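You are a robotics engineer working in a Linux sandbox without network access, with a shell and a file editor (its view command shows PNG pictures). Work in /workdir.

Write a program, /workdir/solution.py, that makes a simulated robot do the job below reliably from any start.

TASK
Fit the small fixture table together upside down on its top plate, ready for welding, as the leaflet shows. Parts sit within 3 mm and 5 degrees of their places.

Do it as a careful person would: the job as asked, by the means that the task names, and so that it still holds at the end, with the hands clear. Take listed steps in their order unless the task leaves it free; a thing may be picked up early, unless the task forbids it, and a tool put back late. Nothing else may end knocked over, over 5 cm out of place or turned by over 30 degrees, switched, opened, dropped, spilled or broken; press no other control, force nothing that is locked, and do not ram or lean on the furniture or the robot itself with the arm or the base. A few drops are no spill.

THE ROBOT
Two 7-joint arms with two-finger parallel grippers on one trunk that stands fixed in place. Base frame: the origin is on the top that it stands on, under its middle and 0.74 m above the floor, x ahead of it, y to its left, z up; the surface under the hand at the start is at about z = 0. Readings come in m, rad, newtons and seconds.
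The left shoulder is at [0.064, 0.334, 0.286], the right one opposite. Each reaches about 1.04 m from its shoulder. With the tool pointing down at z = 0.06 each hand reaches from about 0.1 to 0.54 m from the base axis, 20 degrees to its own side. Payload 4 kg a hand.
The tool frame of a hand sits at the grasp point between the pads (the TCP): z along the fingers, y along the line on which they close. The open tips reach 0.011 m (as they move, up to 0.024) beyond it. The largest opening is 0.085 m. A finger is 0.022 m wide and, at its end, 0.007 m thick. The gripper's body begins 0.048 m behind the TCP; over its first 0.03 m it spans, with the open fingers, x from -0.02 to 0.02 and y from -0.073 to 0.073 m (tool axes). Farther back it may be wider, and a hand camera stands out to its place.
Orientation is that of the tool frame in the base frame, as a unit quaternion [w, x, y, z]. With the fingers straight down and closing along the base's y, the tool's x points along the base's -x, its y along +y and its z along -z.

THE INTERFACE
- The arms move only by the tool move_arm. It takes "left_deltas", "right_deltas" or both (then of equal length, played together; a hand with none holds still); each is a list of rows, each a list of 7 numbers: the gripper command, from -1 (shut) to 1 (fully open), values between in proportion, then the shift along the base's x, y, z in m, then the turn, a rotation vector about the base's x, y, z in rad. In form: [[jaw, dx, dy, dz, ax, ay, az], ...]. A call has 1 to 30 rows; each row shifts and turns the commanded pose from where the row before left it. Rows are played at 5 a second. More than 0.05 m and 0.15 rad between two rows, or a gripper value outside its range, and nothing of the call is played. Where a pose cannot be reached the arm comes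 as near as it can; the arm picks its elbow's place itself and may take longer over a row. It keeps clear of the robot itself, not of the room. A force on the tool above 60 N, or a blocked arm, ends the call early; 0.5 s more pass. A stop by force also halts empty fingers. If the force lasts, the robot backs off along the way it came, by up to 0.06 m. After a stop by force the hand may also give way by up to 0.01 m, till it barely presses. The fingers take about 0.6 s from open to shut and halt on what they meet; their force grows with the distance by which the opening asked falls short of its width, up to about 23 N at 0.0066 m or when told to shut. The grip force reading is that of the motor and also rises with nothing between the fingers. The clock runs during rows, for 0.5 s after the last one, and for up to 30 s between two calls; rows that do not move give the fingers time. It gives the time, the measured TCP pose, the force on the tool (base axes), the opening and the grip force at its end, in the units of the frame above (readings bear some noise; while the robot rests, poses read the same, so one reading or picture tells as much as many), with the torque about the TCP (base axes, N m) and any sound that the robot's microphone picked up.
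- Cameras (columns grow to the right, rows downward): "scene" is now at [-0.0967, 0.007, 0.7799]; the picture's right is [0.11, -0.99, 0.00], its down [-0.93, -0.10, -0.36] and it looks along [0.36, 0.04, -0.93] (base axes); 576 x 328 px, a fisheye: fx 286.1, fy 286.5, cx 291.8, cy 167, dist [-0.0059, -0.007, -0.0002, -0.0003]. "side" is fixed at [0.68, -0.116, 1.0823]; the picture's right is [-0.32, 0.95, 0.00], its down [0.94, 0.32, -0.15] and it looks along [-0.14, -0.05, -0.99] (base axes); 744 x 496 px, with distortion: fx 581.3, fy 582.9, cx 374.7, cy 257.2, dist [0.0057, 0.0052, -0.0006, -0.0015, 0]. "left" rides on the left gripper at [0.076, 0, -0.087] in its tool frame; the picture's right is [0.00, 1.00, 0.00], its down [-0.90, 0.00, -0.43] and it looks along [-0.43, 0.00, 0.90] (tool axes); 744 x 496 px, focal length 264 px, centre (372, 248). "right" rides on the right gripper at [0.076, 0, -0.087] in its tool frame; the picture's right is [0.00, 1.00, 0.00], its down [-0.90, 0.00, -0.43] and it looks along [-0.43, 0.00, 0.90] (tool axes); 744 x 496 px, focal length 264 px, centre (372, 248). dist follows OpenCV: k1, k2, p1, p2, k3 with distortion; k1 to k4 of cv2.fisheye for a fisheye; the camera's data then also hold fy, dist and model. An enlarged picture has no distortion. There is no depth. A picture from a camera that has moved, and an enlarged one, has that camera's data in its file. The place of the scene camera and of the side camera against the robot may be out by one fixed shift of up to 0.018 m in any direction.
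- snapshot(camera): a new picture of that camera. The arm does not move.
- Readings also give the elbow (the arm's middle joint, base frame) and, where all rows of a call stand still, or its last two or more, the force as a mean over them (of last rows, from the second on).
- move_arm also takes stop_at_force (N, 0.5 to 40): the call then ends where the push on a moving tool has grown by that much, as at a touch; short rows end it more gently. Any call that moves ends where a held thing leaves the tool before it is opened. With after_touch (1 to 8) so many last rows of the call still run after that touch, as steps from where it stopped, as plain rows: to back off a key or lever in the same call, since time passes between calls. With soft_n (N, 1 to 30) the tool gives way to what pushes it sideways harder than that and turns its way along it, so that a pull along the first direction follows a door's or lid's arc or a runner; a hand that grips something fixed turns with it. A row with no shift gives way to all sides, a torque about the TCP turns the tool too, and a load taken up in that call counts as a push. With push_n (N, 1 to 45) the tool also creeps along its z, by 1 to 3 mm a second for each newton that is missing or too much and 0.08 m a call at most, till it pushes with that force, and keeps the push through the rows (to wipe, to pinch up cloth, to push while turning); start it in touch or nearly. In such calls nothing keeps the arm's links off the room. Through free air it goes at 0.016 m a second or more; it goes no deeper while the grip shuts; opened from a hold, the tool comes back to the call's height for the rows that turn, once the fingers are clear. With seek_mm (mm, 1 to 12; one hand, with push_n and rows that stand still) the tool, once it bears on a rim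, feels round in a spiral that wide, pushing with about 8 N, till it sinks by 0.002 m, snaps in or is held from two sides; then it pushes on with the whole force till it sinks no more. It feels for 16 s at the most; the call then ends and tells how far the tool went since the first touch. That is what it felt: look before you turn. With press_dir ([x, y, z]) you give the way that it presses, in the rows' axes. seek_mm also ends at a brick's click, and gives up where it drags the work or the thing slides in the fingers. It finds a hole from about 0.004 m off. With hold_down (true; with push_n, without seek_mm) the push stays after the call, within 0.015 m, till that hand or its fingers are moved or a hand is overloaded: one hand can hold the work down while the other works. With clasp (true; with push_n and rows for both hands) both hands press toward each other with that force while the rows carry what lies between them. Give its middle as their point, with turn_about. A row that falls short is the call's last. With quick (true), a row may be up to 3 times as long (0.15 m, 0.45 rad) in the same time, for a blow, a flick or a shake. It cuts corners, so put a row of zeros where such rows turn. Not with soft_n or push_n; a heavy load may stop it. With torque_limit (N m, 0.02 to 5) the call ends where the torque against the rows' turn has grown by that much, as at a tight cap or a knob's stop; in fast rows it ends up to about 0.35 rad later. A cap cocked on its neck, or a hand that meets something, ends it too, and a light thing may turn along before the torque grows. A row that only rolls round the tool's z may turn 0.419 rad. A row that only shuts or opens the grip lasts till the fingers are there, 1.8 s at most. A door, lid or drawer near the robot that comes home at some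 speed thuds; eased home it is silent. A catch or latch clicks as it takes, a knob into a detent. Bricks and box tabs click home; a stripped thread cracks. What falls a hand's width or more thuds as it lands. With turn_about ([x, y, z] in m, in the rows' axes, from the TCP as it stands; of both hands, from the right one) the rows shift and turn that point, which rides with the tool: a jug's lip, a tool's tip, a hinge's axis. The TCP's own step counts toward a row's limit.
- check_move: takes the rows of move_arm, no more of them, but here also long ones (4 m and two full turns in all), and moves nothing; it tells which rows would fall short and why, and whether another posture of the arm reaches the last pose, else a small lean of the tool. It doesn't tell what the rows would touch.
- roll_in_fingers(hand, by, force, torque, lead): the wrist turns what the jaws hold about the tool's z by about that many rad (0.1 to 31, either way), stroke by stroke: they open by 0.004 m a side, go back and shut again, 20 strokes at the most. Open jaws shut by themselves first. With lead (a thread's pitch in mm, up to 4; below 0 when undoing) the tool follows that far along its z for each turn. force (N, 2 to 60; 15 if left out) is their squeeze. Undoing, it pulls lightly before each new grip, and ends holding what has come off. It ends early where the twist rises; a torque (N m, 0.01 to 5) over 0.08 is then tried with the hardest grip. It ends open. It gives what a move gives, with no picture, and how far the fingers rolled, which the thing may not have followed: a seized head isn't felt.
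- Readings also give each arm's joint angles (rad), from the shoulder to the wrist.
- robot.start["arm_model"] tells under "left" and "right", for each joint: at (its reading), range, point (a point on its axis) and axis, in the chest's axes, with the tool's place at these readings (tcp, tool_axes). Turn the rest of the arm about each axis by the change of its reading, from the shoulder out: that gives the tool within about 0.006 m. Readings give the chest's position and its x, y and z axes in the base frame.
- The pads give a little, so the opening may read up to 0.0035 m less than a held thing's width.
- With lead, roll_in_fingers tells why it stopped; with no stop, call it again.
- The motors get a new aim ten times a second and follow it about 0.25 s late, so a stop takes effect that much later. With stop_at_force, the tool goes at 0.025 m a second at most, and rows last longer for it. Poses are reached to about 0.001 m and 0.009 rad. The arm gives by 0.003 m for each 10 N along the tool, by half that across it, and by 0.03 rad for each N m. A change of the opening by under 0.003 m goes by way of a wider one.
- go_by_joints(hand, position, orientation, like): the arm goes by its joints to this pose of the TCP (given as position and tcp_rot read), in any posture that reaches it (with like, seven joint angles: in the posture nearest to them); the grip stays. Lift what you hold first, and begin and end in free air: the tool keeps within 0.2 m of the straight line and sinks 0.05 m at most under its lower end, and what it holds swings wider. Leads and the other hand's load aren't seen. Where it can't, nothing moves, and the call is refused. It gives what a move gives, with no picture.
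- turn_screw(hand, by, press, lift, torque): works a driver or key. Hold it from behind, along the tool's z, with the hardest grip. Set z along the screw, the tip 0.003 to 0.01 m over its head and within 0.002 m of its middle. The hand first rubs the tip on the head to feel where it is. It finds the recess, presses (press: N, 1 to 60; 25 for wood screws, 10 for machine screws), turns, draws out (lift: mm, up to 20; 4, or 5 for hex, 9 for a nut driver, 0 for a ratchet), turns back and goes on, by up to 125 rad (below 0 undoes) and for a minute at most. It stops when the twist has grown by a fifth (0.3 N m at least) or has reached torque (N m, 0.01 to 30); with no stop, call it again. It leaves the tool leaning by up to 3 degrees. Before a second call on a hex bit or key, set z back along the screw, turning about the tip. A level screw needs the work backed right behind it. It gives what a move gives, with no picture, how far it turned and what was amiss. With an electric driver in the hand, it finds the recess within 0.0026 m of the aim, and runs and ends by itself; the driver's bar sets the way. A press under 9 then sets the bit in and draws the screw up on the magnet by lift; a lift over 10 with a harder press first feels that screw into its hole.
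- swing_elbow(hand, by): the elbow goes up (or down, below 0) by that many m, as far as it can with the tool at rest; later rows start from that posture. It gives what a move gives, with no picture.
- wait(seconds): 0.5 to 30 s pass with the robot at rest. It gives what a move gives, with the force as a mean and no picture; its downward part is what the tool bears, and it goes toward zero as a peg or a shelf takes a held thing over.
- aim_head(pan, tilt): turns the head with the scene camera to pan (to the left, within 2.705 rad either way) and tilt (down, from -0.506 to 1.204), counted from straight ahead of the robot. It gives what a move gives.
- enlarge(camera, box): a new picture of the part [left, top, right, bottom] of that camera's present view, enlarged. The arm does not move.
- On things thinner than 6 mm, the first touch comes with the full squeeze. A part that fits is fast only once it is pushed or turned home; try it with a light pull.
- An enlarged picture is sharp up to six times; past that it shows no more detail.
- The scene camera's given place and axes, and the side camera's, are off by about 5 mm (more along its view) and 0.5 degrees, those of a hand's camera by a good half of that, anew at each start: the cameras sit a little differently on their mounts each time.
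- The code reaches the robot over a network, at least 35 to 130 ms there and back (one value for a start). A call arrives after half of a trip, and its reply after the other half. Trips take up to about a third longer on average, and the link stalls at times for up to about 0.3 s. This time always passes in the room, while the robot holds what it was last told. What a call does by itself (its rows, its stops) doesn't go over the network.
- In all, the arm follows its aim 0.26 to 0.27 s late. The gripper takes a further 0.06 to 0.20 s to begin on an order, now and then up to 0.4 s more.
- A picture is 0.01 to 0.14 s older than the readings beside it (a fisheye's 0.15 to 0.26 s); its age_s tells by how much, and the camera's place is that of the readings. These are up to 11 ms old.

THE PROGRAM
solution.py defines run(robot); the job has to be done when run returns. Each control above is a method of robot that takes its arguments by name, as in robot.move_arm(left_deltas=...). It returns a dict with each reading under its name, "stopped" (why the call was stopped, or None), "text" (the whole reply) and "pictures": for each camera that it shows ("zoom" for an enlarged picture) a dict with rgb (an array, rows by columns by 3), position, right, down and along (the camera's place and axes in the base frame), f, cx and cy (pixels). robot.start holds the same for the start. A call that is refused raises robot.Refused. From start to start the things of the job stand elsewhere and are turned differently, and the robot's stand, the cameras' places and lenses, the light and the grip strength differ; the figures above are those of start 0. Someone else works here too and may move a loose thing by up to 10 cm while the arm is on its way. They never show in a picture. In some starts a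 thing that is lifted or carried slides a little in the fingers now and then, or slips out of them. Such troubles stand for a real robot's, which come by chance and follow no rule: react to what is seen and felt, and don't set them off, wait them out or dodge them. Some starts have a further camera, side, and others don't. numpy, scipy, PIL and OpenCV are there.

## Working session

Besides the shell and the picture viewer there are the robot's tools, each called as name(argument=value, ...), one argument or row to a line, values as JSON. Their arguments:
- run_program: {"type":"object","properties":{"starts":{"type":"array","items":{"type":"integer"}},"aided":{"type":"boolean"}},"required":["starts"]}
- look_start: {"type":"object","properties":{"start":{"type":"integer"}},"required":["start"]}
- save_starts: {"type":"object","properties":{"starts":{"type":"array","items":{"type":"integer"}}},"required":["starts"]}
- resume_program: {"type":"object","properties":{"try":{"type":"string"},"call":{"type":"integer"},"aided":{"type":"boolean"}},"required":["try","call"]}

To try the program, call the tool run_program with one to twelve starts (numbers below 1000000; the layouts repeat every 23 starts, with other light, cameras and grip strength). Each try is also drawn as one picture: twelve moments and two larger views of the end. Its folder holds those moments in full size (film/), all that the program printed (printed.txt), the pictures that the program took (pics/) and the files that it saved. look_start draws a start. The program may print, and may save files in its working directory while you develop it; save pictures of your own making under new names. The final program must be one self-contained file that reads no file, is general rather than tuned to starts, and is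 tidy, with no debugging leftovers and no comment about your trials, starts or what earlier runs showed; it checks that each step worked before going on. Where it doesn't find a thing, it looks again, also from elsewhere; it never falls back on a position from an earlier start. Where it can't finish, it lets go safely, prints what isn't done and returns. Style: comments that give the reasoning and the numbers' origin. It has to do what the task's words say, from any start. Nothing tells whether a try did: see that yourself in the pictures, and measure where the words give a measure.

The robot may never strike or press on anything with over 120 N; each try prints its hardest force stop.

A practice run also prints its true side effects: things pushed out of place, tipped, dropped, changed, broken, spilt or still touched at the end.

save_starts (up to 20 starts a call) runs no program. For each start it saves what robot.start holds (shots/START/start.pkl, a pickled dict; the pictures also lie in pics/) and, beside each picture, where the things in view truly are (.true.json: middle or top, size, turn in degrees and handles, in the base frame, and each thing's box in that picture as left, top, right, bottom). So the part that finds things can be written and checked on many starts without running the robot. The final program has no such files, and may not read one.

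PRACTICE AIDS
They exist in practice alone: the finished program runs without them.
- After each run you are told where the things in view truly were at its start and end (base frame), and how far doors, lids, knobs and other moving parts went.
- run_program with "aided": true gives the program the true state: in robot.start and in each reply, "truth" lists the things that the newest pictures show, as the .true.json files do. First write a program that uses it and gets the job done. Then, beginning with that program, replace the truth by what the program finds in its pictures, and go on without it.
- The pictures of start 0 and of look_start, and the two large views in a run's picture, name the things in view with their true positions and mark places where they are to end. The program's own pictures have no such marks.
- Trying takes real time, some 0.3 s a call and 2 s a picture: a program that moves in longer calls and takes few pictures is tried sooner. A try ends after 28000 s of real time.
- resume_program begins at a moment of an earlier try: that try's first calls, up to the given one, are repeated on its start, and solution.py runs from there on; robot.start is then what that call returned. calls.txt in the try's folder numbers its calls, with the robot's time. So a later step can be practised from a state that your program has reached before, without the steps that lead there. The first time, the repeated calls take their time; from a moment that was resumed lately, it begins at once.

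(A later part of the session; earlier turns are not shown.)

run_program(
  starts=[9,16,18,26,27,29,34,31,35,36],
  aided=true,
)

```text
start 9: the program ran to its end; ended at 2238 s after 1392 calls; force stops 0; side effects: none; picture: runs/027_start9/film.png
truly, at the start (base frame, m): long rib middle [0.817, 0.175, 0.024], turned -90.0 degrees; short rib middle [0.217, 0.135, 0.024], turned -90.0 degrees; long rib middle [0.772, 0.175, 0.024], turned -90.0 degrees; short rib middle [0.172, 0.135, 0.024], turned -90.0 degrees; long rib middle [0.727, 0.175, 0.024], turned -90.0 degrees; short rib middle [0.127, 0.135, 0.024], turned -90.0 degrees; long rib middle [0.682, 0.175, 0.024], turned -90.0 degrees; short rib middle [0.082, 0.135, 0.024], turned -90.0 degrees; red leg frame middle [0.55, 0.298, 0.058], turned 171.0 degrees; red leg frame middle [0.24, 0.33, 0.058], turned 169.0 degrees; leaflet middle [0.546, -0.158, 0.133], turned -174.0 degrees; slotted top plate middle [0.45, 0.135, 0.003], turned -180.0 degrees
truly, at the end (base frame, m): long rib middle [0.449, 0.213, 0.021], turned -179.0 degrees; short rib middle [0.217, 0.135, 0.024], turned -90.0 degrees; long rib middle [0.452, 0.119, 0.007], turned -179.0 degrees; short rib middle [0.172, 0.135, 0.024], turned -90.0 degrees; long rib middle [0.449, 0.177, 0.021], turned 1.0 degrees; short rib middle [0.127, 0.135, 0.024], turned -90.0 degrees; long rib middle [0.451, 0.064, 0.021], turned 1.0 degrees; short rib middle [0.082, 0.135, 0.024], turned -90.0 degrees; red leg frame middle [0.664, 0.338, 0.058], turned 180.0 degrees; red leg frame middle [0.24, 0.33, 0.058], turned 169.0 degrees; slotted top plate middle [0.45, 0.12, 0.003], turned -179.0 degrees; leaflet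 middle [0.546, -0.158, 0.133], turned -174.0 degrees
Not done: too many tries have failed. Not fitted: long rib, short rib, short rib, short rib, short rib, leg frame, leg frame.

start 16: the program ran to its end; ended at 1109 s after 812 calls; force stops 0; side effects: none; picture: runs/027_start16/film.png
truly, at the start (base frame, m): long rib middle [0.817, 0.175, 0.024], turned -90.0 degrees; short rib middle [0.217, 0.135, 0.024], turned -90.0 degrees; long rib middle [0.772, 0.175, 0.024], turned -90.0 degrees; short rib middle [0.172, 0.135, 0.024], turned -90.0 degrees; long rib middle [0.728, 0.175, 0.024], turned -90.0 degrees; short rib middle [0.127, 0.135, 0.024], turned -90.0 degrees; long rib middle [0.683, 0.175, 0.024], turned -90.0 degrees; short rib middle [0.083, 0.135, 0.024], turned -90.0 degrees; red leg frame middle [0.518, 0.284, 0.058], turned -177.0 degrees; red leg frame middle [0.271, 0.329, 0.058], turned 23.0 degrees; leaflet middle [0.392, -0.152, 0.133], turned -179.0 degrees; slotted top plate middle [0.45, 0.135, 0.003], turned -180.0 degrees
truly, at the end (base frame, m): long rib middle [0.45, 0.227, 0.021], turned 0.0 degrees; short rib middle [0.349, 0.135, 0.021], turned -90.0 degrees; long rib middle [0.45, 0.043, 0.021], turned 0.0 degrees; short rib middle [0.552, 0.135, 0.021], turned -90.0 degrees; long rib middle [0.45, 0.192, 0.021], turned 0.0 degrees; short rib middle [0.313, 0.135, 0.021], turned -90.0 degrees; long rib middle [0.45, 0.079, 0.021], turned 0.0 degrees; short rib middle [0.587, 0.135, 0.021], turned -90.0 degrees; red leg frame middle [0.57, 0.136, 0.063], turned 90.0 degrees; red leg frame middle [0.332, 0.134, 0.063], turned -90.0 degrees; slotted top plate middle [0.45, 0.135, 0.003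], turned 180.0 degrees; leaflet middle [0.392, -0.152, 0.133], turned -179.0 degrees
All ten parts are seen at their places.

start 18: the program ran to its end; ended at 1718 s after 1254 calls; force stops 0; side effects: none; picture: runs/027_start18/film.png
truly, at the start (base frame, m): long rib middle [0.817, 0.175, 0.024], turned -90.0 degrees; short rib middle [0.217, 0.135, 0.024], turned -90.0 degrees; long rib middle [0.772, 0.175, 0.024], turned -90.0 degrees; short rib middle [0.172, 0.135, 0.024], turned -90.0 degrees; long rib middle [0.728, 0.175, 0.024], turned -90.0 degrees; short rib middle [0.127, 0.135, 0.024], turned -90.0 degrees; long rib middle [0.683, 0.175, 0.024], turned -90.0 degrees; short rib middle [0.083, 0.135, 0.024], turned -90.0 degrees; red leg frame middle [0.516, 0.304, 0.058], turned -162.0 degrees; red leg frame middle [0.239, 0.319, 0.058], turned 21.0 degrees; leaflet middle [0.514, -0.188, 0.133], turned 178.0 degrees; slotted top plate middle [0.45, 0.135, 0.003], turned -180.0 degrees
truly, at the end (base frame, m): long rib middle [0.45, 0.227, 0.021], turned -180.0 degrees; short rib middle [0.349, 0.135, 0.021], turned -90.0 degrees; long rib middle [0.45, 0.043, 0.021], turned 0.0 degrees; short rib middle [0.551, 0.135, 0.021], turned -90.0 degrees; long rib middle [0.45, 0.191, 0.021], turned 0.0 degrees; short rib middle [0.313, 0.135, 0.021], turned -90.0 degrees; long rib middle [0.45, 0.079, 0.021], turned 0.0 degrees; short rib middle [0.587, 0.135, 0.021], turned 90.0 degrees; red leg frame middle [0.57, 0.134, 0.063], turned 90.0 degrees; red leg frame middle [0.331, 0.135, 0.063], turned -90.0 degrees; slotted top plate middle [0.45, 0.135, 0.003], turned 180.0 degrees; leaflet middle [0.514, -0.188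, 0.133], turned 178.0 degrees
All ten parts are seen at their places.

start 26: the program ran to its end; ended at 829 s after 570 calls; force stops 0; side effects: none; picture: runs/027_start26/film.png
truly, at the start (base frame, m): long rib middle [0.817, 0.175, 0.024], turned -90.0 degrees; short rib middle [0.217, 0.135, 0.024], turned -90.0 degrees; long rib middle [0.772, 0.175, 0.024], turned -90.0 degrees; short rib middle [0.172, 0.135, 0.024], turned -90.0 degrees; long rib middle [0.728, 0.175, 0.024], turned -90.0 degrees; short rib middle [0.127, 0.135, 0.024], turned -90.0 degrees; long rib middle [0.683, 0.175, 0.024], turned -90.0 degrees; short rib middle [0.083, 0.135, 0.024], turned -90.0 degrees; red leg frame middle [0.558, 0.319, 0.058], turned 13.0 degrees; red leg frame middle [0.321, 0.323, 0.058], turned 18.0 degrees; leaflet middle [0.477, -0.129, 0.133], turned 177.0 degrees; slotted top plate middle [0.45, 0.135, 0.003], turned -180.0 degrees
truly, at the end (base frame, m): long rib middle [0.45, 0.227, 0.021], turned 180.0 degrees; short rib middle [0.349, 0.135, 0.021], turned -90.0 degrees; long rib middle [0.45, 0.043, 0.021], turned 0.0 degrees; short rib middle [0.552, 0.135, 0.021], turned -90.0 degrees; long rib middle [0.45, 0.191, 0.021], turned 0.0 degrees; short rib middle [0.313, 0.135, 0.021], turned -90.0 degrees; long rib middle [0.45, 0.079, 0.021], turned 0.0 degrees; short rib middle [0.587, 0.135, 0.021], turned -90.0 degrees; red leg frame middle [0.57, 0.135, 0.063], turned -90.0 degrees; red leg frame middle [0.33, 0.136, 0.063], turned -90.0 degrees; slotted top plate middle [0.45, 0.135, 0.003], turned -180.0 degrees; leaflet middle [0.477, -0.133, 0.133], turned 177.0 degrees
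All ten parts are seen at their places.

start 27: the program ran to its end; ended at 783 s after 500 calls; force stops 0; side effects: slot legs0 on the floor; picture: runs/027_start27/film.png
truly, at the start (base frame, m): long rib middle [0.817, 0.175, 0.024], turned -90.0 degrees; short rib middle [0.217, 0.135, 0.024], turned -90.0 degrees; long rib middle [0.772, 0.175, 0.024], turned -90.0 degrees; short rib middle [0.172, 0.135, 0.024], turned -90.0 degrees; long rib middle [0.728, 0.175, 0.024], turned -90.0 degrees; short rib middle [0.127, 0.135, 0.024], turned -90.0 degrees; long rib middle [0.683, 0.175, 0.024], turned -90.0 degrees; short rib middle [0.083, 0.135, 0.024], turned -90.0 degrees; red leg frame middle [0.503, 0.317, 0.058], turned 178.0 degrees; red leg frame middle [0.226, 0.281, 0.058], turned 174.0 degrees; leaflet middle [0.452, -0.182, 0.133], turned -169.0 degrees; slotted top plate middle [0.45, 0.135, 0.003], turned -180.0 degrees
truly, at the end (base frame, m): long rib middle [0.45, 0.043, 0.021], turned -180.0 degrees; short rib middle [0.217, 0.135, 0.024], turned -90.0 degrees; long rib middle [0.45, 0.192, 0.021], turned 0.0 degrees; short rib middle [0.172, 0.135, 0.024], turned -90.0 degrees; long rib middle [0.45, 0.227, 0.021], turned 0.0 degrees; short rib middle [0.127, 0.135, 0.024], turned -90.0 degrees; long rib middle [0.45, 0.078, 0.021], turned 0.0 degrees; short rib middle [0.083, 0.135, 0.024], turned -90.0 degrees; red leg frame middle [0.722, 0.702, -0.725], turned -164.0 degrees; red leg frame middle [0.226, 0.281, 0.058], turned 174.0 degrees
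Not done: a part is lost. Not fitted: short rib, short rib, short rib, short rib, leg frame, leg frame.

start 29: the program ran to its end; ended at 1359 s after 939 calls; force stops 0; side effects: none; picture: runs/027_start29/film.png
truly, at the start (base frame, m): long rib middle [0.817, 0.175, 0.024], turned -90.0 degrees; short rib middle [0.217, 0.135, 0.024], turned -90.0 degrees; long rib middle [0.772, 0.175, 0.024], turned -90.0 degrees; short rib middle [0.172, 0.135, 0.024], turned -90.0 degrees; long rib middle [0.728, 0.175, 0.024], turned -90.0 degrees; short rib middle [0.127, 0.135, 0.024], turned -90.0 degrees; long rib middle [0.683, 0.175, 0.024], turned -90.0 degrees; short rib middle [0.083, 0.135, 0.024], turned -90.0 degrees; red leg frame middle [0.538, 0.317, 0.058], turned 158.0 degrees; red leg frame middle [0.276, 0.301, 0.058], turned -164.0 degrees; leaflet middle [0.492, -0.154, 0.133], turned -171.0 degrees; slotted top plate middle [0.45, 0.135, 0.003], turned -180.0 degrees
truly, at the end (base frame, m): long rib middle [0.451, 0.227, 0.021], turned 0.0 degrees; short rib middle [0.349, 0.135, 0.021], turned -90.0 degrees; long rib middle [0.45, 0.042, 0.021], turned 0.0 degrees; short rib middle [0.552, 0.135, 0.021], turned -90.0 degrees; long rib middle [0.451, 0.191, 0.021], turned 0.0 degrees; short rib middle [0.313, 0.135, 0.021], turned 90.0 degrees; long rib middle [0.45, 0.078, 0.021], turned 0.0 degrees; short rib middle [0.588, 0.135, 0.021], turned -90.0 degrees; red leg frame middle [0.571, 0.136, 0.063], turned 90.0 degrees; red leg frame middle [0.332, 0.135, 0.063], turned -90.0 degrees; slotted top plate middle [0.45, 0.135, 0.003], turned 180.0 degrees; leaflet middle [0.492, -0.154, 0.133], turned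 -171.0 degrees
All ten parts are seen at their places.

start 34: the program ran to its end; ended at 2381 s after 1359 calls; force stops 0; side effects: none; picture: runs/027_start34/film.png
truly, at the start (base frame, m): long rib middle [0.817, 0.175, 0.024], turned -90.0 degrees; short rib middle [0.217, 0.135, 0.024], turned -90.0 degrees; long rib middle [0.772, 0.175, 0.024], turned -90.0 degrees; short rib middle [0.172, 0.135, 0.024], turned -90.0 degrees; long rib middle [0.728, 0.175, 0.024], turned -90.0 degrees; short rib middle [0.127, 0.135, 0.024], turned -90.0 degrees; long rib middle [0.683, 0.175, 0.024], turned -90.0 degrees; short rib middle [0.083, 0.135, 0.024], turned -90.0 degrees; red leg frame middle [0.642, 0.19, 0.058], turned 89.0 degrees; red leg frame middle [0.239, 0.303, 0.058], turned 13.0 degrees; leaflet middle [0.565, -0.142, 0.133], turned -174.0 degrees; slotted top plate middle [0.45, 0.135, 0.003], turned -180.0 degrees
truly, at the end (base frame, m): long rib middle [0.45, 0.085, 0.021], turned 180.0 degrees; short rib middle [0.217, 0.135, 0.024], turned -90.0 degrees; long rib middle [0.451, 0.141, 0.007], turned 180.0 degrees; short rib middle [0.172, 0.135, 0.024], turned -90.0 degrees; long rib middle [0.727, 0.175, 0.024], turned -90.0 degrees; short rib middle [0.127, 0.135, 0.024], turned -90.0 degrees; long rib middle [0.696, 0.173, 0.02], turned -90.0 degrees; short rib middle [0.083, 0.135, 0.024], turned -90.0 degrees; red leg frame middle [0.552, 0.328, 0.058], turned -179.0 degrees; red leg frame middle [0.239, 0.303, 0.058], turned 13.0 degrees; slotted top plate middle [0.451, 0.142, 0.003], turned 180.0 degrees; leaflet middle [0.565, -0.142, 0.133], turned -174.0 degrees
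Not done: too many tries have failed. Not fitted: long rib, long rib, long rib, short rib, short rib, short rib, short rib, leg frame, leg frame.

start 31: the program ran to its end; ended at 660 s after 477 calls; force stops 0; side effects: slot legs0 on the floor; picture: runs/027_start31/film.png
truly, at the start (base frame, m): long rib middle [0.817, 0.175, 0.024], turned -90.0 degrees; short rib middle [0.217, 0.135, 0.024], turned -90.0 degrees; long rib middle [0.772, 0.175, 0.024], turned -90.0 degrees; short rib middle [0.172, 0.135, 0.024], turned -90.0 degrees; long rib middle [0.727, 0.175, 0.024], turned -90.0 degrees; short rib middle [0.127, 0.135, 0.024], turned -90.0 degrees; long rib middle [0.682, 0.175, 0.024], turned -90.0 degrees; short rib middle [0.082, 0.135, 0.024], turned -90.0 degrees; red leg frame middle [0.47, 0.356, 0.058], turned 178.0 degrees; red leg frame middle [0.361, 0.29, 0.058], turned -172.0 degrees; leaflet middle [0.367, -0.143, 0.133], turned 168.0 degrees; slotted top plate middle [0.45, 0.135, 0.003], turned -180.0 degrees
truly, at the end (base frame, m): long rib middle [0.318, 0.294, 0.002], turned 0.0 degrees; short rib middle [0.217, 0.135, 0.024], turned -90.0 degrees; long rib middle [0.45, 0.043, 0.021], turned 0.0 degrees; short rib middle [0.172, 0.135, 0.024], turned -90.0 degrees; long rib middle [0.45, 0.192, 0.021], turned 0.0 degrees; short rib middle [0.127, 0.135, 0.024], turned -90.0 degrees; long rib middle [0.45, 0.079, 0.021], turned 0.0 degrees; short rib middle [0.082, 0.135, 0.024], turned -90.0 degrees; red leg frame middle [0.448, 0.645, -0.725], turned -142.0 degrees; red leg frame middle [0.616, -0.01, 0.058], turned -180.0 degrees; slotted top plate middle [0.45, 0.135, 0.003], turned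 -180.0 degrees; leaflet middle [0.367, -0.143, 0.133], turned 168.0 degrees
Not done: a part is lost. Not fitted: long rib, short rib, short rib, short rib, short rib, leg frame, leg frame.

start 35: the program ran to its end; ended at 752 s after 551 calls; force stops 0; side effects: none; picture: runs/027_start35/film.png
truly, at the start (base frame, m): long rib middle [0.817, 0.175, 0.024], turned -90.0 degrees; short rib middle [0.217, 0.135, 0.024], turned -90.0 degrees; long rib middle [0.772, 0.175, 0.024], turned -90.0 degrees; short rib middle [0.172, 0.135, 0.024], turned -90.0 degrees; long rib middle [0.728, 0.175, 0.024], turned -90.0 degrees; short rib middle [0.127, 0.135, 0.024], turned -90.0 degrees; long rib middle [0.683, 0.175, 0.024], turned -90.0 degrees; short rib middle [0.083, 0.135, 0.024], turned -90.0 degrees; red leg frame middle [0.495, 0.28, 0.058], turned 180.0 degrees; red leg frame middle [0.251, 0.341, 0.058], turned -178.0 degrees; leaflet middle [0.559, -0.145, 0.133], turned 163.0 degrees; slotted top plate middle [0.45, 0.135, 0.003], turned -180.0 degrees
truly, at the end (base frame, m): long rib middle [0.45, 0.227, 0.021], turned 180.0 degrees; short rib middle [0.348, 0.135, 0.021], turned -90.0 degrees; long rib middle [0.45, 0.043, 0.021], turned 0.0 degrees; short rib middle [0.552, 0.135, 0.021], turned -90.0 degrees; long rib middle [0.45, 0.078, 0.021], turned 0.0 degrees; short rib middle [0.313, 0.135, 0.021], turned -90.0 degrees; long rib middle [0.45, 0.191, 0.021], turned 180.0 degrees; short rib middle [0.587, 0.135, 0.021], turned -90.0 degrees; red leg frame middle [0.33, 0.134, 0.063], turned 90.0 degrees; red leg frame middle [0.569, 0.134, 0.063], turned 90.0 degrees; slotted top plate middle [0.45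, 0.135, 0.003], turned -180.0 degrees; leaflet middle [0.559, -0.145, 0.133], turned 163.0 degrees
All ten parts are seen at their places.

start 36: the program ran to its end; ended at 684 s after 501 calls; force stops 0; side effects: none; picture: runs/027_start36/film.png
truly, at the start (base frame, m): long rib middle [0.817, 0.175, 0.024], turned -90.0 degrees; short rib middle [0.217, 0.135, 0.024], turned -90.0 degrees; long rib middle [0.772, 0.175, 0.024], turned -90.0 degrees; short rib middle [0.172, 0.135, 0.024], turned -90.0 degrees; long rib middle [0.727, 0.175, 0.024], turned -90.0 degrees; short rib middle [0.127, 0.135, 0.024], turned -90.0 degrees; long rib middle [0.682, 0.175, 0.024], turned -90.0 degrees; short rib middle [0.082, 0.135, 0.024], turned -90.0 degrees; red leg frame middle [0.497, 0.33, 0.058], turned 16.0 degrees; red leg frame middle [0.257, 0.32, 0.058], turned 173.0 degrees; leaflet middle [0.525, -0.165, 0.133], turned 160.0 degrees; slotted top plate middle [0.45, 0.135, 0.003], turned -180.0 degrees
truly, at the end (base frame, m): long rib middle [0.45, 0.227, 0.021], turned -180.0 degrees; short rib middle [0.348, 0.135, 0.021], turned -90.0 degrees; long rib middle [0.45, 0.043, 0.021], turned 0.0 degrees; short rib middle [0.551, 0.135, 0.021], turned -90.0 degrees; long rib middle [0.45, 0.191, 0.021], turned 0.0 degrees; short rib middle [0.313, 0.135, 0.021], turned -90.0 degrees; long rib middle [0.45, 0.078, 0.021], turned 0.0 degrees; short rib middle [0.587, 0.135, 0.021], turned 90.0 degrees; red leg frame middle [0.33, 0.135, 0.063], turned -90.0 degrees; red leg frame middle [0.569, 0.135, 0.063], turned -91.0 degrees; slotted top plate middle [0.45, 0.135, 0.003], turned 180.0 degrees; leaflet middle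 [0.525, -0.165, 0.133], turned 160.0 degrees
All ten parts are seen at their places.
```

```bash
cd /workdir && ls && ls dev dev/s && wc -l dev/s/*.py && python dev/brief.py 027 | cut -c1-220 | head -150
```

```text
dev
pics
runs
shots
solution.py
start0
dev:
a2
aided1.py
base.py
brief.py
build.sh
ed.py
hook_drop.py
ins.py
kin0.py
lg.py
mont.py
pf0.py
s
s_old
s_old2
s_old3
s_old4
s_old5
show.py
showz.py
t_case.py
t_drag.py
t_fallen.py
t_fallen2.py
t_fr.py
t_leaf.py
t_leaf2.py
t_leaf3.py
t_plan.py
t_stand.py
t_stress.py
tr.sh
tv.py
x_seek.py

dev/s:
10_geom.py
20_vision.py
30_arm.py
40_plan.py
50_job.py
90_dev.py
   253 dev/s/10_geom.py
   237 dev/s/20_vision.py
   240 dev/s/30_arm.py
   375 dev/s/40_plan.py
   689 dev/s/50_job.py
   109 dev/s/90_dev.py
  1903 total
027_start9 | 0#37 aside skimT | 0#51 !!drop#62 LOST#63 fallenl | 0#75 aside HOOK long  15/17#90 | 0#94 aside skimT | 0#108 w0 | 1#136 aside | 1#155 anew HOOK long  2/5#187 !!drop#188 LOST#189 fallenl | 1#201 anew w1 | 2#
027_start16 | 0#35 aside skimT | 0#49 HOOK long  11/27#59 !!drop#60 LOST#61 fallenl | 0#73 anew w2 | 1#117 w1 | 2#146 w1 | 3#176 HOOK long  9/15#186 !!drop#187 LOST#188 fallenl doubt doubt | 1#208 aside skimT NOPLAN#222 
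027_start18 | 0#35 aside skimT | 0#49 w0 | 1#77 w0 | 2#105 HOOK long  11/16#115 !!drop#116 LOST#117 fallenl doubt doubt | 0#137 !!drop#150 LOST#151 fallenl doubt doubt doubt | 0#180 aside !!drop#197 LOST#198 fallenl | 0#
027_start26 | 0#35 aside skimT | 0#49 w1 | 1#78 w2 | 2#109 w1 | 3#138 w0 | 4#166 w0 | 5#194 w0 | 6#222 w0 | 7#251 HOOK short 9/15#261 !!drop#262 LOST#263 fallens | 7#276 anew HOOK short 2/5#303 !!drop#304 LOST#305 fallen
027_start27 REFUSED go_by_joints it found no way there; nothing moved#1 JOINTS#9 | 0#37 w0 | 1#65 HOOK long  5/30#75 !!drop#77 LOST#78 fallenl | 1#90 aside | 1#109 HOOK long  3/30#127 !!drop#129 LOST#130 SHORT#136 JOINTS
027_start29 | 0#35 w1 | 1#64 w0 | 2#92 w1 | 3#121 HOOK long  11/15#131 !!drop#132 LOST#133 fallenl doubt doubt | 1#178 LOST#186 fallenl moved#222 | 1#222 aside skimT | 1#240 LOST#249 fallenl moved#293 | 1#293 LOST#301 fa
027_start31 | 0#35 aside skimF | 0#49 caught w9 | 1#90 w2 | 2#121 w0 | 3#150 w9F anew HOOK long  3/5#195 !!drop#196 LOST#197 fallenl doubt doubt | 1#217 DRAG#225 | 1#234 anew w1 | 3#277 DRAG#285 | 3#293 aside | 3#313 HOO
027_start34 | 0#35 aside skimF HOOK leg f 16/18#45 !!drop#46 LOST#47 fallenl | 0#59 HOOK long  2/27#69 !!drop#70 LOST#71 fallenl | 0#83 DRAG#91 | 0#100 BLOCKED#112 | 0#112 BLOCKED#124 | 0#124 w9F anew HOOK long  2/5#169 
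027_start35 JOINTS#9 | 0#37 aside skimT | 0#51 HOOK long  6/28#61 !!drop#62 LOST#63 fallenl | 0#75 aside HOOK long  15/17#90 | 0#94 HOOK long  4/15#105 !!drop#106 LOST#107 fallenl | 0#119 anew w2 | 1#162 aside !!drop#178
027_start36 | 0#35 aside skimF HOOK leg f 13/15#45 | 0#49 w0 | 1#77 w0 | 2#105 HOOK long  5/21#115 !!drop#116 LOST#117 fallenl | 2#129 anew w2 | 3#179 SHORT#180 JOINTS#182 caught w9 | 4#223 w13F anew HOOK short 3/5#272 !
```

```bash
cd /workdir && cat dev/s/10_geom.py dev/s/20_vision.py
```

```text
import contextlib
import functools
import itertools
from collections import namedtuple

import cv2
import numpy as np
from scipy.ndimage import gaussian_filter1d, map_coordinates
from scipy.optimize import linprog, minimize
from scipy.spatial.transform import Rotation

# ---------------------------------------------------------------- poses

UP = np.array([0.0, 0.0, 1.0])


def unit(v):
    v = np.asarray(v, float)
    return v / (np.linalg.norm(v, axis=-1, keepdims=True) + 1e-12)


def turn(v):
    return cv2.Rodrigues(np.array(v, float))[0]


def rotvec(R):
    return Rotation.from_matrix(R).as_rotvec()


def wrap(angle):
    return (angle + np.pi) % (2 * np.pi) - np.pi


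def heading(angle):
    return np.array([np.cos(angle), np.sin(angle), 0.0])


def bearing(v):
    return np.arctan2(v[1], v[0])


def at_height(p, z):
    return np.array([p[0], p[1], z])


class Pose:
    """A place p and axes R (columns); a @ b chains two poses, a(points) maps points."""

    def __init__(self, p=(0, 0, 0), R=np.eye(3)):
        self.p, self.R = np.array(p, float), np.array(R, float)

    def __matmul__(self, other):
        return Pose(self(other.p), self.R @ other.R)

    def __call__(self, points):
        return np.asarray(points) @ self.R.T + self.p

    def __add__(self, shift):
        return Pose(self.p + shift, self.R)

    def inverse(self):
        return Pose(-self.p @ self.R, self.R.T)

    def nudged(self, x):
        """Shifted by x[:3] and turned by x[3:], both in its own axes."""
        return self @ Pose(x[:3], turn(x[3:]))


def level(p, yaw):
    return Pose(p, turn(yaw * UP))


def rolled(angle, about_z=0.0):
    """A turn about the line along x at that height."""
    return Pose(about_z * UP, turn((angle, 0, 0))) @ Pose(-about_z * UP)


ENDWISE = (Pose(), level((0, 0, 0), np.pi))     # every part is the same when turned end for end


# ---------------------------------------------------------------- the parts

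class Shape:
    """A solid made of boxes (x0, x1, y0, y1, z0, z1), with points along its edges.

    Own axes: x along the part, y through it, z up as it is to stand; origin in its middle.
    """

    def __init__(self, name, colour, boxes):
        self.name, self.colour = name, colour
        self.boxes = np.array(boxes, float).reshape(-1, 3, 2)
        self.low, self.high = self.boxes[..., 0].min(0), self.boxes[..., 1].max(0)
        self.corners = np.array([corner for box in self.boxes for corner in itertools.product(*box)])
        rows = []
        for box, axis in itertools.product(self.boxes, range(3)):
            i, j = (axis + 1) % 3, (axis + 2) % 3
            count = max(3, round(np.ptp(box[axis]) / 0.005))
            for a, b, t in itertools.product((0, 1), (0, 1), (np.arange(count) + 0.5) / count):
                point = np.empty(3)
                point[[axis, i, j]] = box[axis, 0] + t * np.ptp(box[axis]), box[i, a], box[j, b]
                rows.append((point, (2 * a - 1) * np.eye(3)[i], (2 * b - 1) * np.eye(3)[j]))
        rows = np.array(rows)
        # Where another box carries one of the two faces on, the edge is only a seam.
        step = 1e-4 * (rows[:, 1] - rows[:, 2])
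        real = (self.distance(rows[:, 0] + step) > 0) & (self.distance(rows[:, 0] - step) > 0)
        self.edges = rows[real]         # point, and the normals of the two faces that meet there
        self.skin = rows[real, 0]

    def distance(self, points):
        gap = np.maximum(self.boxes[..., 0] - points[:, None], points[:, None] - self.boxes[..., 1])
        return np.linalg.norm(np.maximum(gap, 0), axis=2).min(1)


def rib_shape(name, length, tab_at, notches_at, notched_top):
    """4 mm sheet, 36 mm high on two tabs of 22 x 4 mm; notches of 5 x 18 mm."""
    cuts = sorted([-length / 2, length / 2]
                  + [s * n + d for n in notches_at for s in (-1, 1) for d in (-0.0025, 0.0025)])
    plain, notched = ((-0.016, 0.002), (0.002, 0.02))[::1 if notched_top else -1]
    outline = ([(cuts[0], cuts[-1], *plain)] + [(a, b, *notched) for a, b in zip(cuts[::2], cuts[1::2])]
               + [(s * tab_at - 0.011, s * tab_at + 0.011, -0.02, -0.016) for s in (-1, 1)])
    shape = Shape(name, 'steel', [(a, b, -0.002, 0.002, c, d) for a, b, c, d in outline])
    # The mouth of each notch is chamfered by 2 mm, so its corners lie that far off.
    x, _, z = shape.edges[:, 0].T
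    off = x - np.sign(x) * np.where(np.abs(x) < np.mean(notches_at), *notches_at)
    depth = np.abs(z - (0.02 if notched_top else -0.016))
    mouth = np.abs(off) < 0.0046 - np.minimum(depth, 0.0022)
    corner = mouth & (depth < 1e-6) & (np.abs(shape.edges[:, 1:, 0]).sum(1) > 0)
    shape.edges[corner, 0, 0] += 0.002 * np.sign(off[corner])
    shape.edges = shape.edges[corner | ~mouth]
    return shape


LONG_AT = (0.0565, 0.092)       # inner and outer long ribs, from the plate's middle
SHORT_AT = (0.1015, 0.137)      # inner and outer short ribs
LONG = rib_shape('long rib', 0.296, 0.060, SHORT_AT, True)
SHORT = rib_shape('short rib', 0.206, 0.026, LONG_AT, False)
FRAME = Shape('leg frame', 'red', [(-0.0971, 0.0971, -0.015, 0.015, 0.0275, 0.0575)]
              + [(s * 0.07425 - 0.015, s * 0.07425 + 0.015, -0.015, 0.015, -0.0575, 0.0275) for s in (-1, 1)])


def row_shape(rib):
    """Four ribs as they stand in a full rack."""
    row = Shape(rib.name, rib.colour, [box + [[0], [y], [0]] for y in SLOTS for box in rib.boxes])
    row.edges = np.concatenate([rib.edges + np.outer((1, 0, 0), (0, y, 0)) for y in SLOTS])
    return row


def plate_shape():
    """Only the top face's rims: slots of 23 x 5 mm for the tabs, and eight holes of 16 mm."""
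    shape = Shape('plate', 'steel', [(-0.15, 0.15, -0.105, 0.105, -0.0025, 0.0025)])
    rows = [row for row in shape.edges if row[1:, 2].sum() > 0]
    slots = ([(0.060, y, 0.0115, 0.0025) for y in LONG_AT] + [(x, 0.026, 0.0025, 0.0115) for x in SHORT_AT])
    for signs in itertools.product((-1, 1), (-1, 1), (1,)):
        for (x, y, a, b), side in itertools.product(slots, (-1, 1)):
            for t in np.linspace(-1, 1, 9 if a > b else 3)[1:-1]:
                rows.append(np.array([(x + t * a, y + side * b, 0.0025), UP, (0, -side, 0)]) * signs)
            for t in np.linspace(-1, 1, 9 if b > a else 3)[1:-1]:
                rows.append(np.array([(x + side * a, y + t * b, 0.0025), UP, (-side, 0, 0)]) * signs)
        for x, angle in itertools.product((0.025, 0.075), np.arange(20) * np.pi / 10):
            rows.append(np.array([0.008 * heading(angle) + (x, 0.025, 0.0025), UP, -heading(angle)]) * signs)
    shape.edges = np.array(rows)
    return shape


def rack_shape(comb_at):
    """Two combs, 18 mm high and with four slots 45 mm apart, joined by two low rails."""
    teeth = [(-0.0865, -0.0705), (-0.0645, -0.0255), (-0.0195, 0.0195), (0.0255, 0.0645), (0.0705, 0.0865)]
    return Shape('rack', 'brown',
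                 [(x - 0.006, x + 0.006, *tooth, 0, COMB_TOP) for x in (-comb_at, comb_at) for tooth in teeth]
                 + [(-comb_at, comb_at, y - 0.006, y + 0.006, 0, 0.008) for y in (-0.0805, 0.0805)])


def tip_length(width):
    """How far the fingertips reach beyond the TCP: 24 mm shut, 11 mm open, along an arc."""
    return 0.024 - 0.013 * (width / 0.085) ** 2


@functools.cache
def hand_shape(width, hollow=False):
    """The hand in tool axes at that opening: fingertips, pads, their two links, body, camera and wrist.

    A finger is 7 mm thick at its end, and twice that from 9 mm farther back. Unless hollow, the room
    between the fingers counts as filled: nothing but the part to be gripped may get there.
    """
    half, body, tip = width / 2, 0.066 + 0.007 * width / 0.085, tip_length(width)
    finger = [(0.011, half + 0.007, tip - 0.005, tip), (0.011, half + 0.011, tip - 0.009, tip - 0.005),
              (0.011, half + 0.014, -0.012, tip - 0.009), (0.014, half + 0.016, -0.03, -0.012),
              (0.018, min(body, half + 0.04), -0.048, -0.03)]
    return Shape('hand', 'black',
                 [(-x, x, *across, a, b) for x, y, a, b in finger
                  for across in ([(-y, -half), (half, y)] if hollow else [(-y, y)])]
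                 + [(-0.02, 0.02, -body, body, -0.078, -0.048), (0.02, 0.11, -0.03, 0.03, -0.12, -0.07),
                    (-0.045, 0.045, -0.045, 0.045, -0.36, -0.078)])


COMB_TOP = 0.018
SLOTS = 0.045 * np.array([-1.5, -0.5, 0.5, 1.5])
PLATE = plate_shape()
RACK = {LONG: rack_shape(0.0885), SHORT: rack_shape(0.074)}
ROW = {LONG: row_shape(LONG), SHORT: row_shape(SHORT)}
# The leaflet is an A3 sheet that leans on an easel: points round its rim, and a stack of boxes round both.
CORNERS = np.array([(-0.21, -0.095, 0), (0.21, -0.095, 0), (0.21, 0.04, 0.265), (-0.21, 0.04, 0.265)])
SHEET = np.linspace(CORNERS, np.roll(CORNERS, -1, 0), 16, endpoint=False, axis=1).reshape(-1, 3)
LEAFLET = Shape('leaflet', 'steel', [(-0.21, 0.21, -0.097 + 0.51 * z, 0.097 - 0.15 * z, z, z + 0.0166)
                                     for z in 0.0166 * np.arange(16)])
COLUMN = Shape('column', 'white', [(-0.047, 0.047, -0.047, 0.047, 0, 0.33)])    # under a shoulder
POST = Shape('post', 'black', [(-0.018, 0.018, -0.018, 0.018, 0, 0.7)])         # under the head


class Thing:
    """A shape at a pose in the base frame."""

    def __init__(self, shape, pose):
        self.shape, self.pose = shape, pose

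    def points(self):
        return self.pose(self.shape.skin)

    def bounds(self):
        corners = self.pose(self.shape.corners)
        return corners.min(0), corners.max(0)

    def gap(self, other, enough=0.03):
        """The least distance between the two things, if it is less than enough."""
        for a, b in ((self, other), (other, self)):
            into, low, high = a.pose.inverse() @ b.pose, a.shape.low - enough, a.shape.high + enough
            corners = into(b.shape.corners)
            if (corners.min(0) > high).any() or (corners.max(0) < low).any():
                break
            points = into(b.shape.skin)
            enough = a.shape.distance(points[((points > low) & (points < high)).all(1)]).min(initial=enough)
        return enough

    def holds(self, points, depth=0.0):
        """Which of the points lie that deep inside this thing."""
        points, boxes = self.pose.inverse()(points)[:, None], self.shape.boxes
        return ((boxes[..., 0] + depth <= points) & (points <= boxes[..., 1] - depth)).all(2).any(1)

    def meets(self, starts, ends):
        """For each straight way, the share of it that lies before this thing; 1 if it passes clear."""
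        into = self.pose.inverse()
        start = into(starts)
        ray = into(ends) - start
        ray[np.abs(ray) < 1e-9] = 1e-9
        cross = (self.shape.boxes - start[:, None, :, None]) / ray[:, None, :, None]
        enter, leave = cross.min(3).max(2), cross.max(3).min(2)
        return np.where((enter < leave) & (leave > 0), enter, 1).min(1, initial=1)


def in_line(a, b, within):
    """Whether two long things at these poses would take up the same ground."""
    along, across = b.R[:, 0] @ (a.p - b.p), np.cross(b.R[:, 0], a.p - b.p)[2]
    return abs(along) < 0.1 and abs(across) < within and abs(a.R[:, 0] @ b.R[:, 0]) > 0.95
# ---------------------------------------------------------------- seeing

Match = namedtuple('Match', 'overall lengthwise cross')


def ramp(value, low, high):
    return np.clip((value - low) / (high - low), 0, 1)


class View:
    """One picture without distortion: its camera, and how much each pixel looks like a part."""

    def __init__(self, picture, correction=np.zeros(6), opening=None):
        axes = np.column_stack([picture['right'], picture['down'], picture['along']])
        self.given = Pose(picture['position'], Rotation.from_matrix(axes).as_matrix())
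        self.camera = self.given.nudged(correction)
        self.f = picture['f']
        self.centre = np.array([picture['cx'], picture['cy']]) - 0.5    # pixels counted at their middles
        # The cameras' colour casts differ, so each picture is balanced to make the bench's wood
        # (its commonest warm colour) come out as 160 : 133 : 94. Steel is then grey or bluish.
        rgb = picture['rgb'].astype(np.float32) + 6
        r, g, b = rgb.reshape(-1, 3).T
        wood = (r > 1.3 * b) & (r * b < 1.02 * g * g) & (g > 60)
        if wood.mean() > 0.03:
            rgb *= np.float32((160, 133, 94) / np.median(rgb.reshape(-1, 3)[wood], axis=0))
        r, g, b = np.log(cv2.GaussianBlur(rgb, (0, 0), 0.6)).transpose(2, 0, 1)
        self.rgb = rgb
        self.mask = {'steel': ramp(r - b, 0.42, 0.16), 'red': ramp(r - g - 0.6 * (g - b), 0.15, 0.38)}
        self.wood = np.uint8((np.abs(r - b - 0.56) < 0.16) & (np.abs(r - g - 0.2) < 0.09) & (g > np.log(50)))
        self.paper = (np.abs(r - b - 0.13) < 0.17) & (b > np.log(120))      # bright, and a little warm
        self.clear = np.ones(r.shape, np.uint8)
        if opening is not None:
            self.blank_fingers(opening)

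    def blank_fingers(self, opening):
        """The gripper's outline in its own camera, as tangents from the optical axis."""
        inner = opening / 2 / 0.125
        finger = [(inner - 0.015, 0.06), (inner + 0.13, 0.06), (inner + 0.24, 0.28), (inner + 0.47, 0.28),
                  (inner + 1.3, 0.85), (inner + 1.3, 1.1), (-0.1, 1.1), (-0.1, 0.68), (inner - 0.015, 0.68)]
        for side in (-1, 1):
            cv2.fillPoly(self.clear, [np.int32(self.centre + self.f * np.array(finger) * (side, 1))], 0)

    def project(self, points, camera=None):
        x = (camera or self.camera).inverse()(points)
        return self.centre + self.f * x[..., :2] / np.maximum(x[..., 2:], 1e-3)

    def read(self, layer, pixels, outside=0.0):
        return map_coordinates(layer, [pixels[..., 1], pixels[..., 0]], output=np.float32, order=1, cval=outside)

    def shows(self, points):
        return self.read(self.clear, self.project(points)) > 0.99

    def outline(self, thing, others, creases=False):
        """The thing's edge points in sight (own axes); for each the outward normal in the picture,
        whether it is on the rim of the thing's image, and whether its edge runs lengthwise."""
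        shape, eye = thing.shape, thing.pose.inverse()(self.camera.p)
        point, first, second = shape.edges.transpose(1, 0, 2)
        sight, along = eye - point, np.cross(first, second)
        facing = np.array([(sight * first).sum(1) > 0, (sight * second).sum(1) > 0])
        rim = facing[0] != facing[1]
        out = unit(np.cross(along, sight))
        out *= np.sign((out * (first + second)).sum(1, keepdims=True))
        world = thing.pose(point + 3e-4 * (first + second))
        # Edges on the bench are left out: their shadows would shift them.
        use = (rim | (creases & facing.all(0))) & (world[:, 2] > 0.002) & self.shows(world)
        for other in [thing, *others]:
            use[use] = other.meets(world[use], self.camera.p) == 1
        if shape is FRAME:
            # The tubes' long corners are rounded to 3 mm; the outline runs inside the sharp corner.
            rounded = np.abs(np.where(point[:, 2] > 0.027, along[:, 0], along[:, 2]))
            point = point + 0.003 * rounded[:, None] * (out - first - second)
        point, along, out = point[use], along[use], out[use]
        pixel = self.project(thing.pose(point))
        normal = unit(self.project(thing.pose(point + 1e-4 * along)) - pixel)[:, ::-1] * (-1, 1)
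        normal *= np.sign(((self.project(thing.pose(point + 1e-4 * out)) - pixel) * normal).sum(1, keepdims=True))
        return point, normal, rim[use], np.abs(along[:, 0]) > 0.7

    def seek(self, thing, point, normal, rim, reach):
        """Seeks each edge point within reach (m) across its edge; gives the pixels, and which were found."""
        pixel, mask = self.project(thing.pose(point)), self.mask[thing.shape.colour]
        span = max(1.5, reach * self.f / np.linalg.norm(self.camera.p - thing.pose.p))
        steps = np.arange(-round(2 * span) - 6, round(2 * span) + 7) / 2
        probes = (pixel[:, None, None] + steps[:, None, None] * normal[:, None, None]
                  + np.array([-1, 0, 1])[:, None] * (normal[:, ::-1] * (-1, 1))[:, None, None])

        def slope(layer, blur):
            return gaussian_filter1d(self.read(layer, probes, np.nan).mean(2), blur, 1, order=1, mode='nearest')

        strength = np.nan_to_num(np.sqrt(sum(slope(self.rgb[..., c], 1.3) ** 2 for c in range(3))))
        # Of the peaks, prefer a near one, and on a rim one where the part's colour ends.
        leaving = np.nan_to_num(-slope(mask, 2.5)) * 7 * rim[:, None]
        peak = (strength >= np.roll(strength, 1, 1)) & (strength > np.roll(strength, -1, 1)) & (np.abs(steps) <= span)
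        merit = peak * np.sqrt(strength) * np.maximum(0, 0.3 + leaving) * np.exp(-0.5 * (steps / span) ** 2)
        best, rows = np.clip(merit.argmax(1), 1, len(steps) - 2), np.arange(len(point))
        before, top, after = (strength[rows, best + k] for k in (-1, 0, 1))
        shift = steps[best] + 0.25 * (before - after) / np.minimum(before - 2 * top + after, -1e-6)
        pixel = pixel + shift[:, None] * normal
        # Just inside the edge there must be the part's colour, unless that face is too dark to show any.
        inside, outside = (self.read(self.rgb[..., 1], pixel + side * normal) for side in (-1.2, 1.2))
        fits = (self.read(mask, pixel - 1.2 * normal) > 0.4) | (inside < np.minimum(80, 0.7 * outside))
        return pixel, (merit.max(1, initial=0) > 0) & (top > 3) & fits

    def cover(self, thing):
        """The pixels that the thing covers, and two more all round."""
        layer = np.zeros(self.clear.shape, np.uint8)
        for box in thing.pose(thing.shape.corners).reshape(-1, 8, 3):
            if self.camera.inverse()(box)[:, 2].min() > 0.02:
                cv2.fillConvexPoly(layer, cv2.convexHull(np.int32(np.round(self.project(box)))), 1)
        return cv2.dilate(layer, np.ones((5, 5))) > 0

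    def unexplained(self, shape, known):
        """How much each pixel looks like a part of that shape that is not among the known things."""
        layer = self.mask[shape.colour].copy()
        r, g, b = np.log(cv2.GaussianBlur(self.rgb, (0, 0), 0.6)).transpose(2, 0, 1)
        if shape is SHORT:
            layer *= ramp(b - r, 0.12, 0.28)        # blued steel; the plate and the long ribs are grey
        for thing in known:
            cover = self.cover(thing)
            if thing.shape is PLATE and shape is LONG and cover.any():
                # Lit alike, a long rib is about twice as bright as the plate round it.
                ground = cv2.medianBlur(np.uint8(40 * np.where(cover, g, np.median(g[cover]))), 81) / 40
                layer[cover] *= ramp(g - ground, 0.12, 0.35)[cover]
            elif thing.shape in (shape, LEAFLET, COLUMN) or (thing.shape is SHORT and shape is LONG):
                layer[cover] = np.minimum(layer[cover], 0.3)
        return np.where(self.clear, layer, 0.3)

    def ridges(self, distance):
        """How much each pixel looks like the top edge of a rib at that distance: a bright line of steel."""
        size = 2 * round(0.005 * self.f / distance) + 1
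        lines = cv2.morphologyEx(np.log(self.rgb[..., 2]), cv2.MORPH_TOPHAT, np.ones((size, size)))
        return ramp(lines, 0.05, 0.5)

    def bars(self, shape, height, around, radius, count, layer=None):
        """Rough poses of the shape's main bar, lying level at that height near a point.

        The picture is laid flat at that height and turned in steps; a bar has the part's colour
        along its core, and not on its flanks nor past its ends. A rib's flanks are taken halfway
        to its neighbours in the rack, 45 mm away.
        """
        core, flank = {PLATE: (0.095, 0.118), FRAME: (0.011, 0.034)}.get(shape, (0.001, 0.0225))
        cell = 0.004 if shape is PLATE else 0.002
        half = round((radius + shape.high[0] + 0.03) / cell)
        axis = np.arange(-half, half + 1) * cell
        grid = np.stack([*np.meshgrid(around[0] + axis, around[1] + axis), np.full((len(axis),) * 2, height)], -1)
        layer = np.where(self.clear, self.mask[shape.colour], 0.4) if layer is None else layer
        flat = self.read(layer, self.project(grid), 0.4)
        length, width, aside = (round(v / cell) for v in (shape.high[0] - 0.004, core, flank))
        beyond, too_far, hits = round((shape.high[0] + 0.022) / cell), np.hypot(axis, axis[:, None]) > radius, []
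        for yaw in np.radians(np.arange(0, 180, 1.5)):
            turned = cv2.warpAffine(flat, cv2.getRotationMatrix2D((half, half), np.degrees(yaw), 1), flat.shape)
            body, strip, end = (cv2.blur(turned, (2 * a + 1, 2 * b + 1))
                                for a, b in ((length, width), (length, 1), (3, max(1, width))))
            score = (body - 0.35 * (np.roll(strip, aside, 0) + np.roll(strip, -aside, 0))
                     - 0.15 * (np.roll(end, beyond, 1) + np.roll(end, -beyond, 1)))
            score[too_far] = 0
            for row, col in np.argwhere((score > 0.35) & (score == cv2.dilate(score, np.ones((9, 25))))):
                hits.append((score[row, col], yaw, axis[col], axis[row]))
        poses = []
        for _, yaw, x, y in sorted(hits, reverse=True)[:100 * count]:
            pose = level(at_height(around, height), yaw) @ Pose((x, y, 0))
            if len(poses) < count and not any(in_line(pose, other, 0.02) for other in poses):
                poses.append(pose)
        return poses


def slide(thing, views, others, reach):
    """The thing's pose, shifted lengthwise to where its ends and notches best part its colour from the rest.

    On the plate all is steel, so a step in brightness counts too (in full from 30 grey levels).
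    """
    shifts = np.arange(-reach, reach, 0.0005)
    score = -np.abs(shifts)
    for view in views:
        point, normal, _, lengthwise = view.outline(thing, others)
        pixel = view.project(thing.pose(point[~lengthwise] + shifts[:, None, None] * (1, 0, 0)))
        out, mask, green = normal[~lengthwise], view.mask[thing.shape.colour], view.rgb[..., 1]
        score += (view.read(mask, pixel - 2 * out, 0.5) - view.read(mask, pixel + 2 * out, 0.5)).sum(1)
        score += ramp(np.abs(view.read(green, pixel - out) - view.read(green, pixel + out)), 0, 30).sum(1)
    return thing.pose @ Pose((shifts[score.argmax()], 0, 0))


def fit(thing, views, others, give, reach=0.004, calibrate=False):
    """Moves the thing till its edges lie on those in the views.

    give: how far its pose may be off (shifts and turns in its own axes). With calibrate, the
    common error of the views' camera mount is solved for as well and put into the views.
    Returns the shares of its edges that lie within a pixel of those seen.
    """
    start, x = thing.pose, np.zeros(12 if calibrate else 6)
    spread = np.r_[give, [0.005] * 3, [0.01] * 3][:len(x)]      # the mount: as stated for the robot
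    for span in (reach, reach / 2, reach / 4, 0, 0):
        seen, lengthwise, hit = [], [], []
        for view in views:
            point, normal, rim, runs = view.outline(thing, others, span == 0 and 'rib' in thing.shape.name)
            pixel, found = view.seek(thing, point, normal, rim, span)
            seen.append((view, point[found], pixel[found], normal[found]))
            lengthwise += list(runs)
            hit += list(found)

        def misses(x):
            pose = start.nudged(x[:6])
            return np.concatenate([((view.project(pose(point), view.given.nudged(x[6:]) if calibrate else None)
                                     - pixel) * normal).sum(1) for view, point, pixel, normal in seen])

        # Robust weights, scaled to the span: a miss of a third of it counts half.
        scale = max(0.4, span * views[0].f / np.linalg.norm(views[0].camera.p - start.p) / 3)
        for _ in range(4):
            miss = misses(x)
            slopes = np.column_stack([(misses(x + 1e-6 * e) - miss) / 1e-6 for e in np.eye(len(x))])
            weighted = slopes.T / (scale ** 2 + miss ** 2) / 4      # neighbouring points err together
            x -= np.linalg.solve(weighted @ slopes + np.diag(spread ** -2.0), weighted @ miss + x / spread ** 2)
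        thing.pose = start.nudged(x[:6])
        if calibrate:
            for view in views:
                view.camera = view.given.nudged(x[6:])
    lengthwise, hit = np.array(lengthwise, bool), np.array(hit, bool)
    hit[hit.copy()] = np.abs(misses(x)) < 1
    groups = (hit, 20), (hit[lengthwise], 20), (hit[~lengthwise], 6)        # fewer points than that prove little
    return Match(*(some.sum() / max(least, len(some)) for some, least in groups))


def centre_line(views, layers, pose, shape, blur):
    """The straight line near a rough level pose along which all views have the most of their layers."""
    stations, size = np.linspace(-0.85, 0.85, 13), 2 if shape is FRAME else 1
    across, heights = size * np.linspace(-0.03, 0.03, 21), size * np.linspace(0, 0.075, 26)
    grid = level(at_height(pose.p, 0), bearing(pose.R[:, 0]))(
        np.stack(np.meshgrid(stations * shape.high[0], across, heights, indexing='ij'), -1))
    volume = sum(view.read(cv2.GaussianBlur(layer, (0, 0), blur * view.f / np.linalg.norm(view.camera.p - pose.p)),
                           view.project(grid), 0.3) for view, layer in zip(views, layers))
    a, h, b, k = np.indices(volume.shape[1:] * 2).reshape(4, -1)        # both ends' cells
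    total = sum(cut[np.int32(a + t * (b - a) + 0.5), np.int32(h + t * (k - h) + 0.5)]
                for t, cut in zip(np.linspace(0, 1, len(stations)), volume))
    best = total.argmax()
    first, last = grid[0, a[best], h[best]], grid[-1, b[best], k[best]]
    along = unit(last - first)
    side = unit(np.cross(UP, along))
    return Pose((first + last) / 2, np.column_stack([along, side, np.cross(along, side)]))
```

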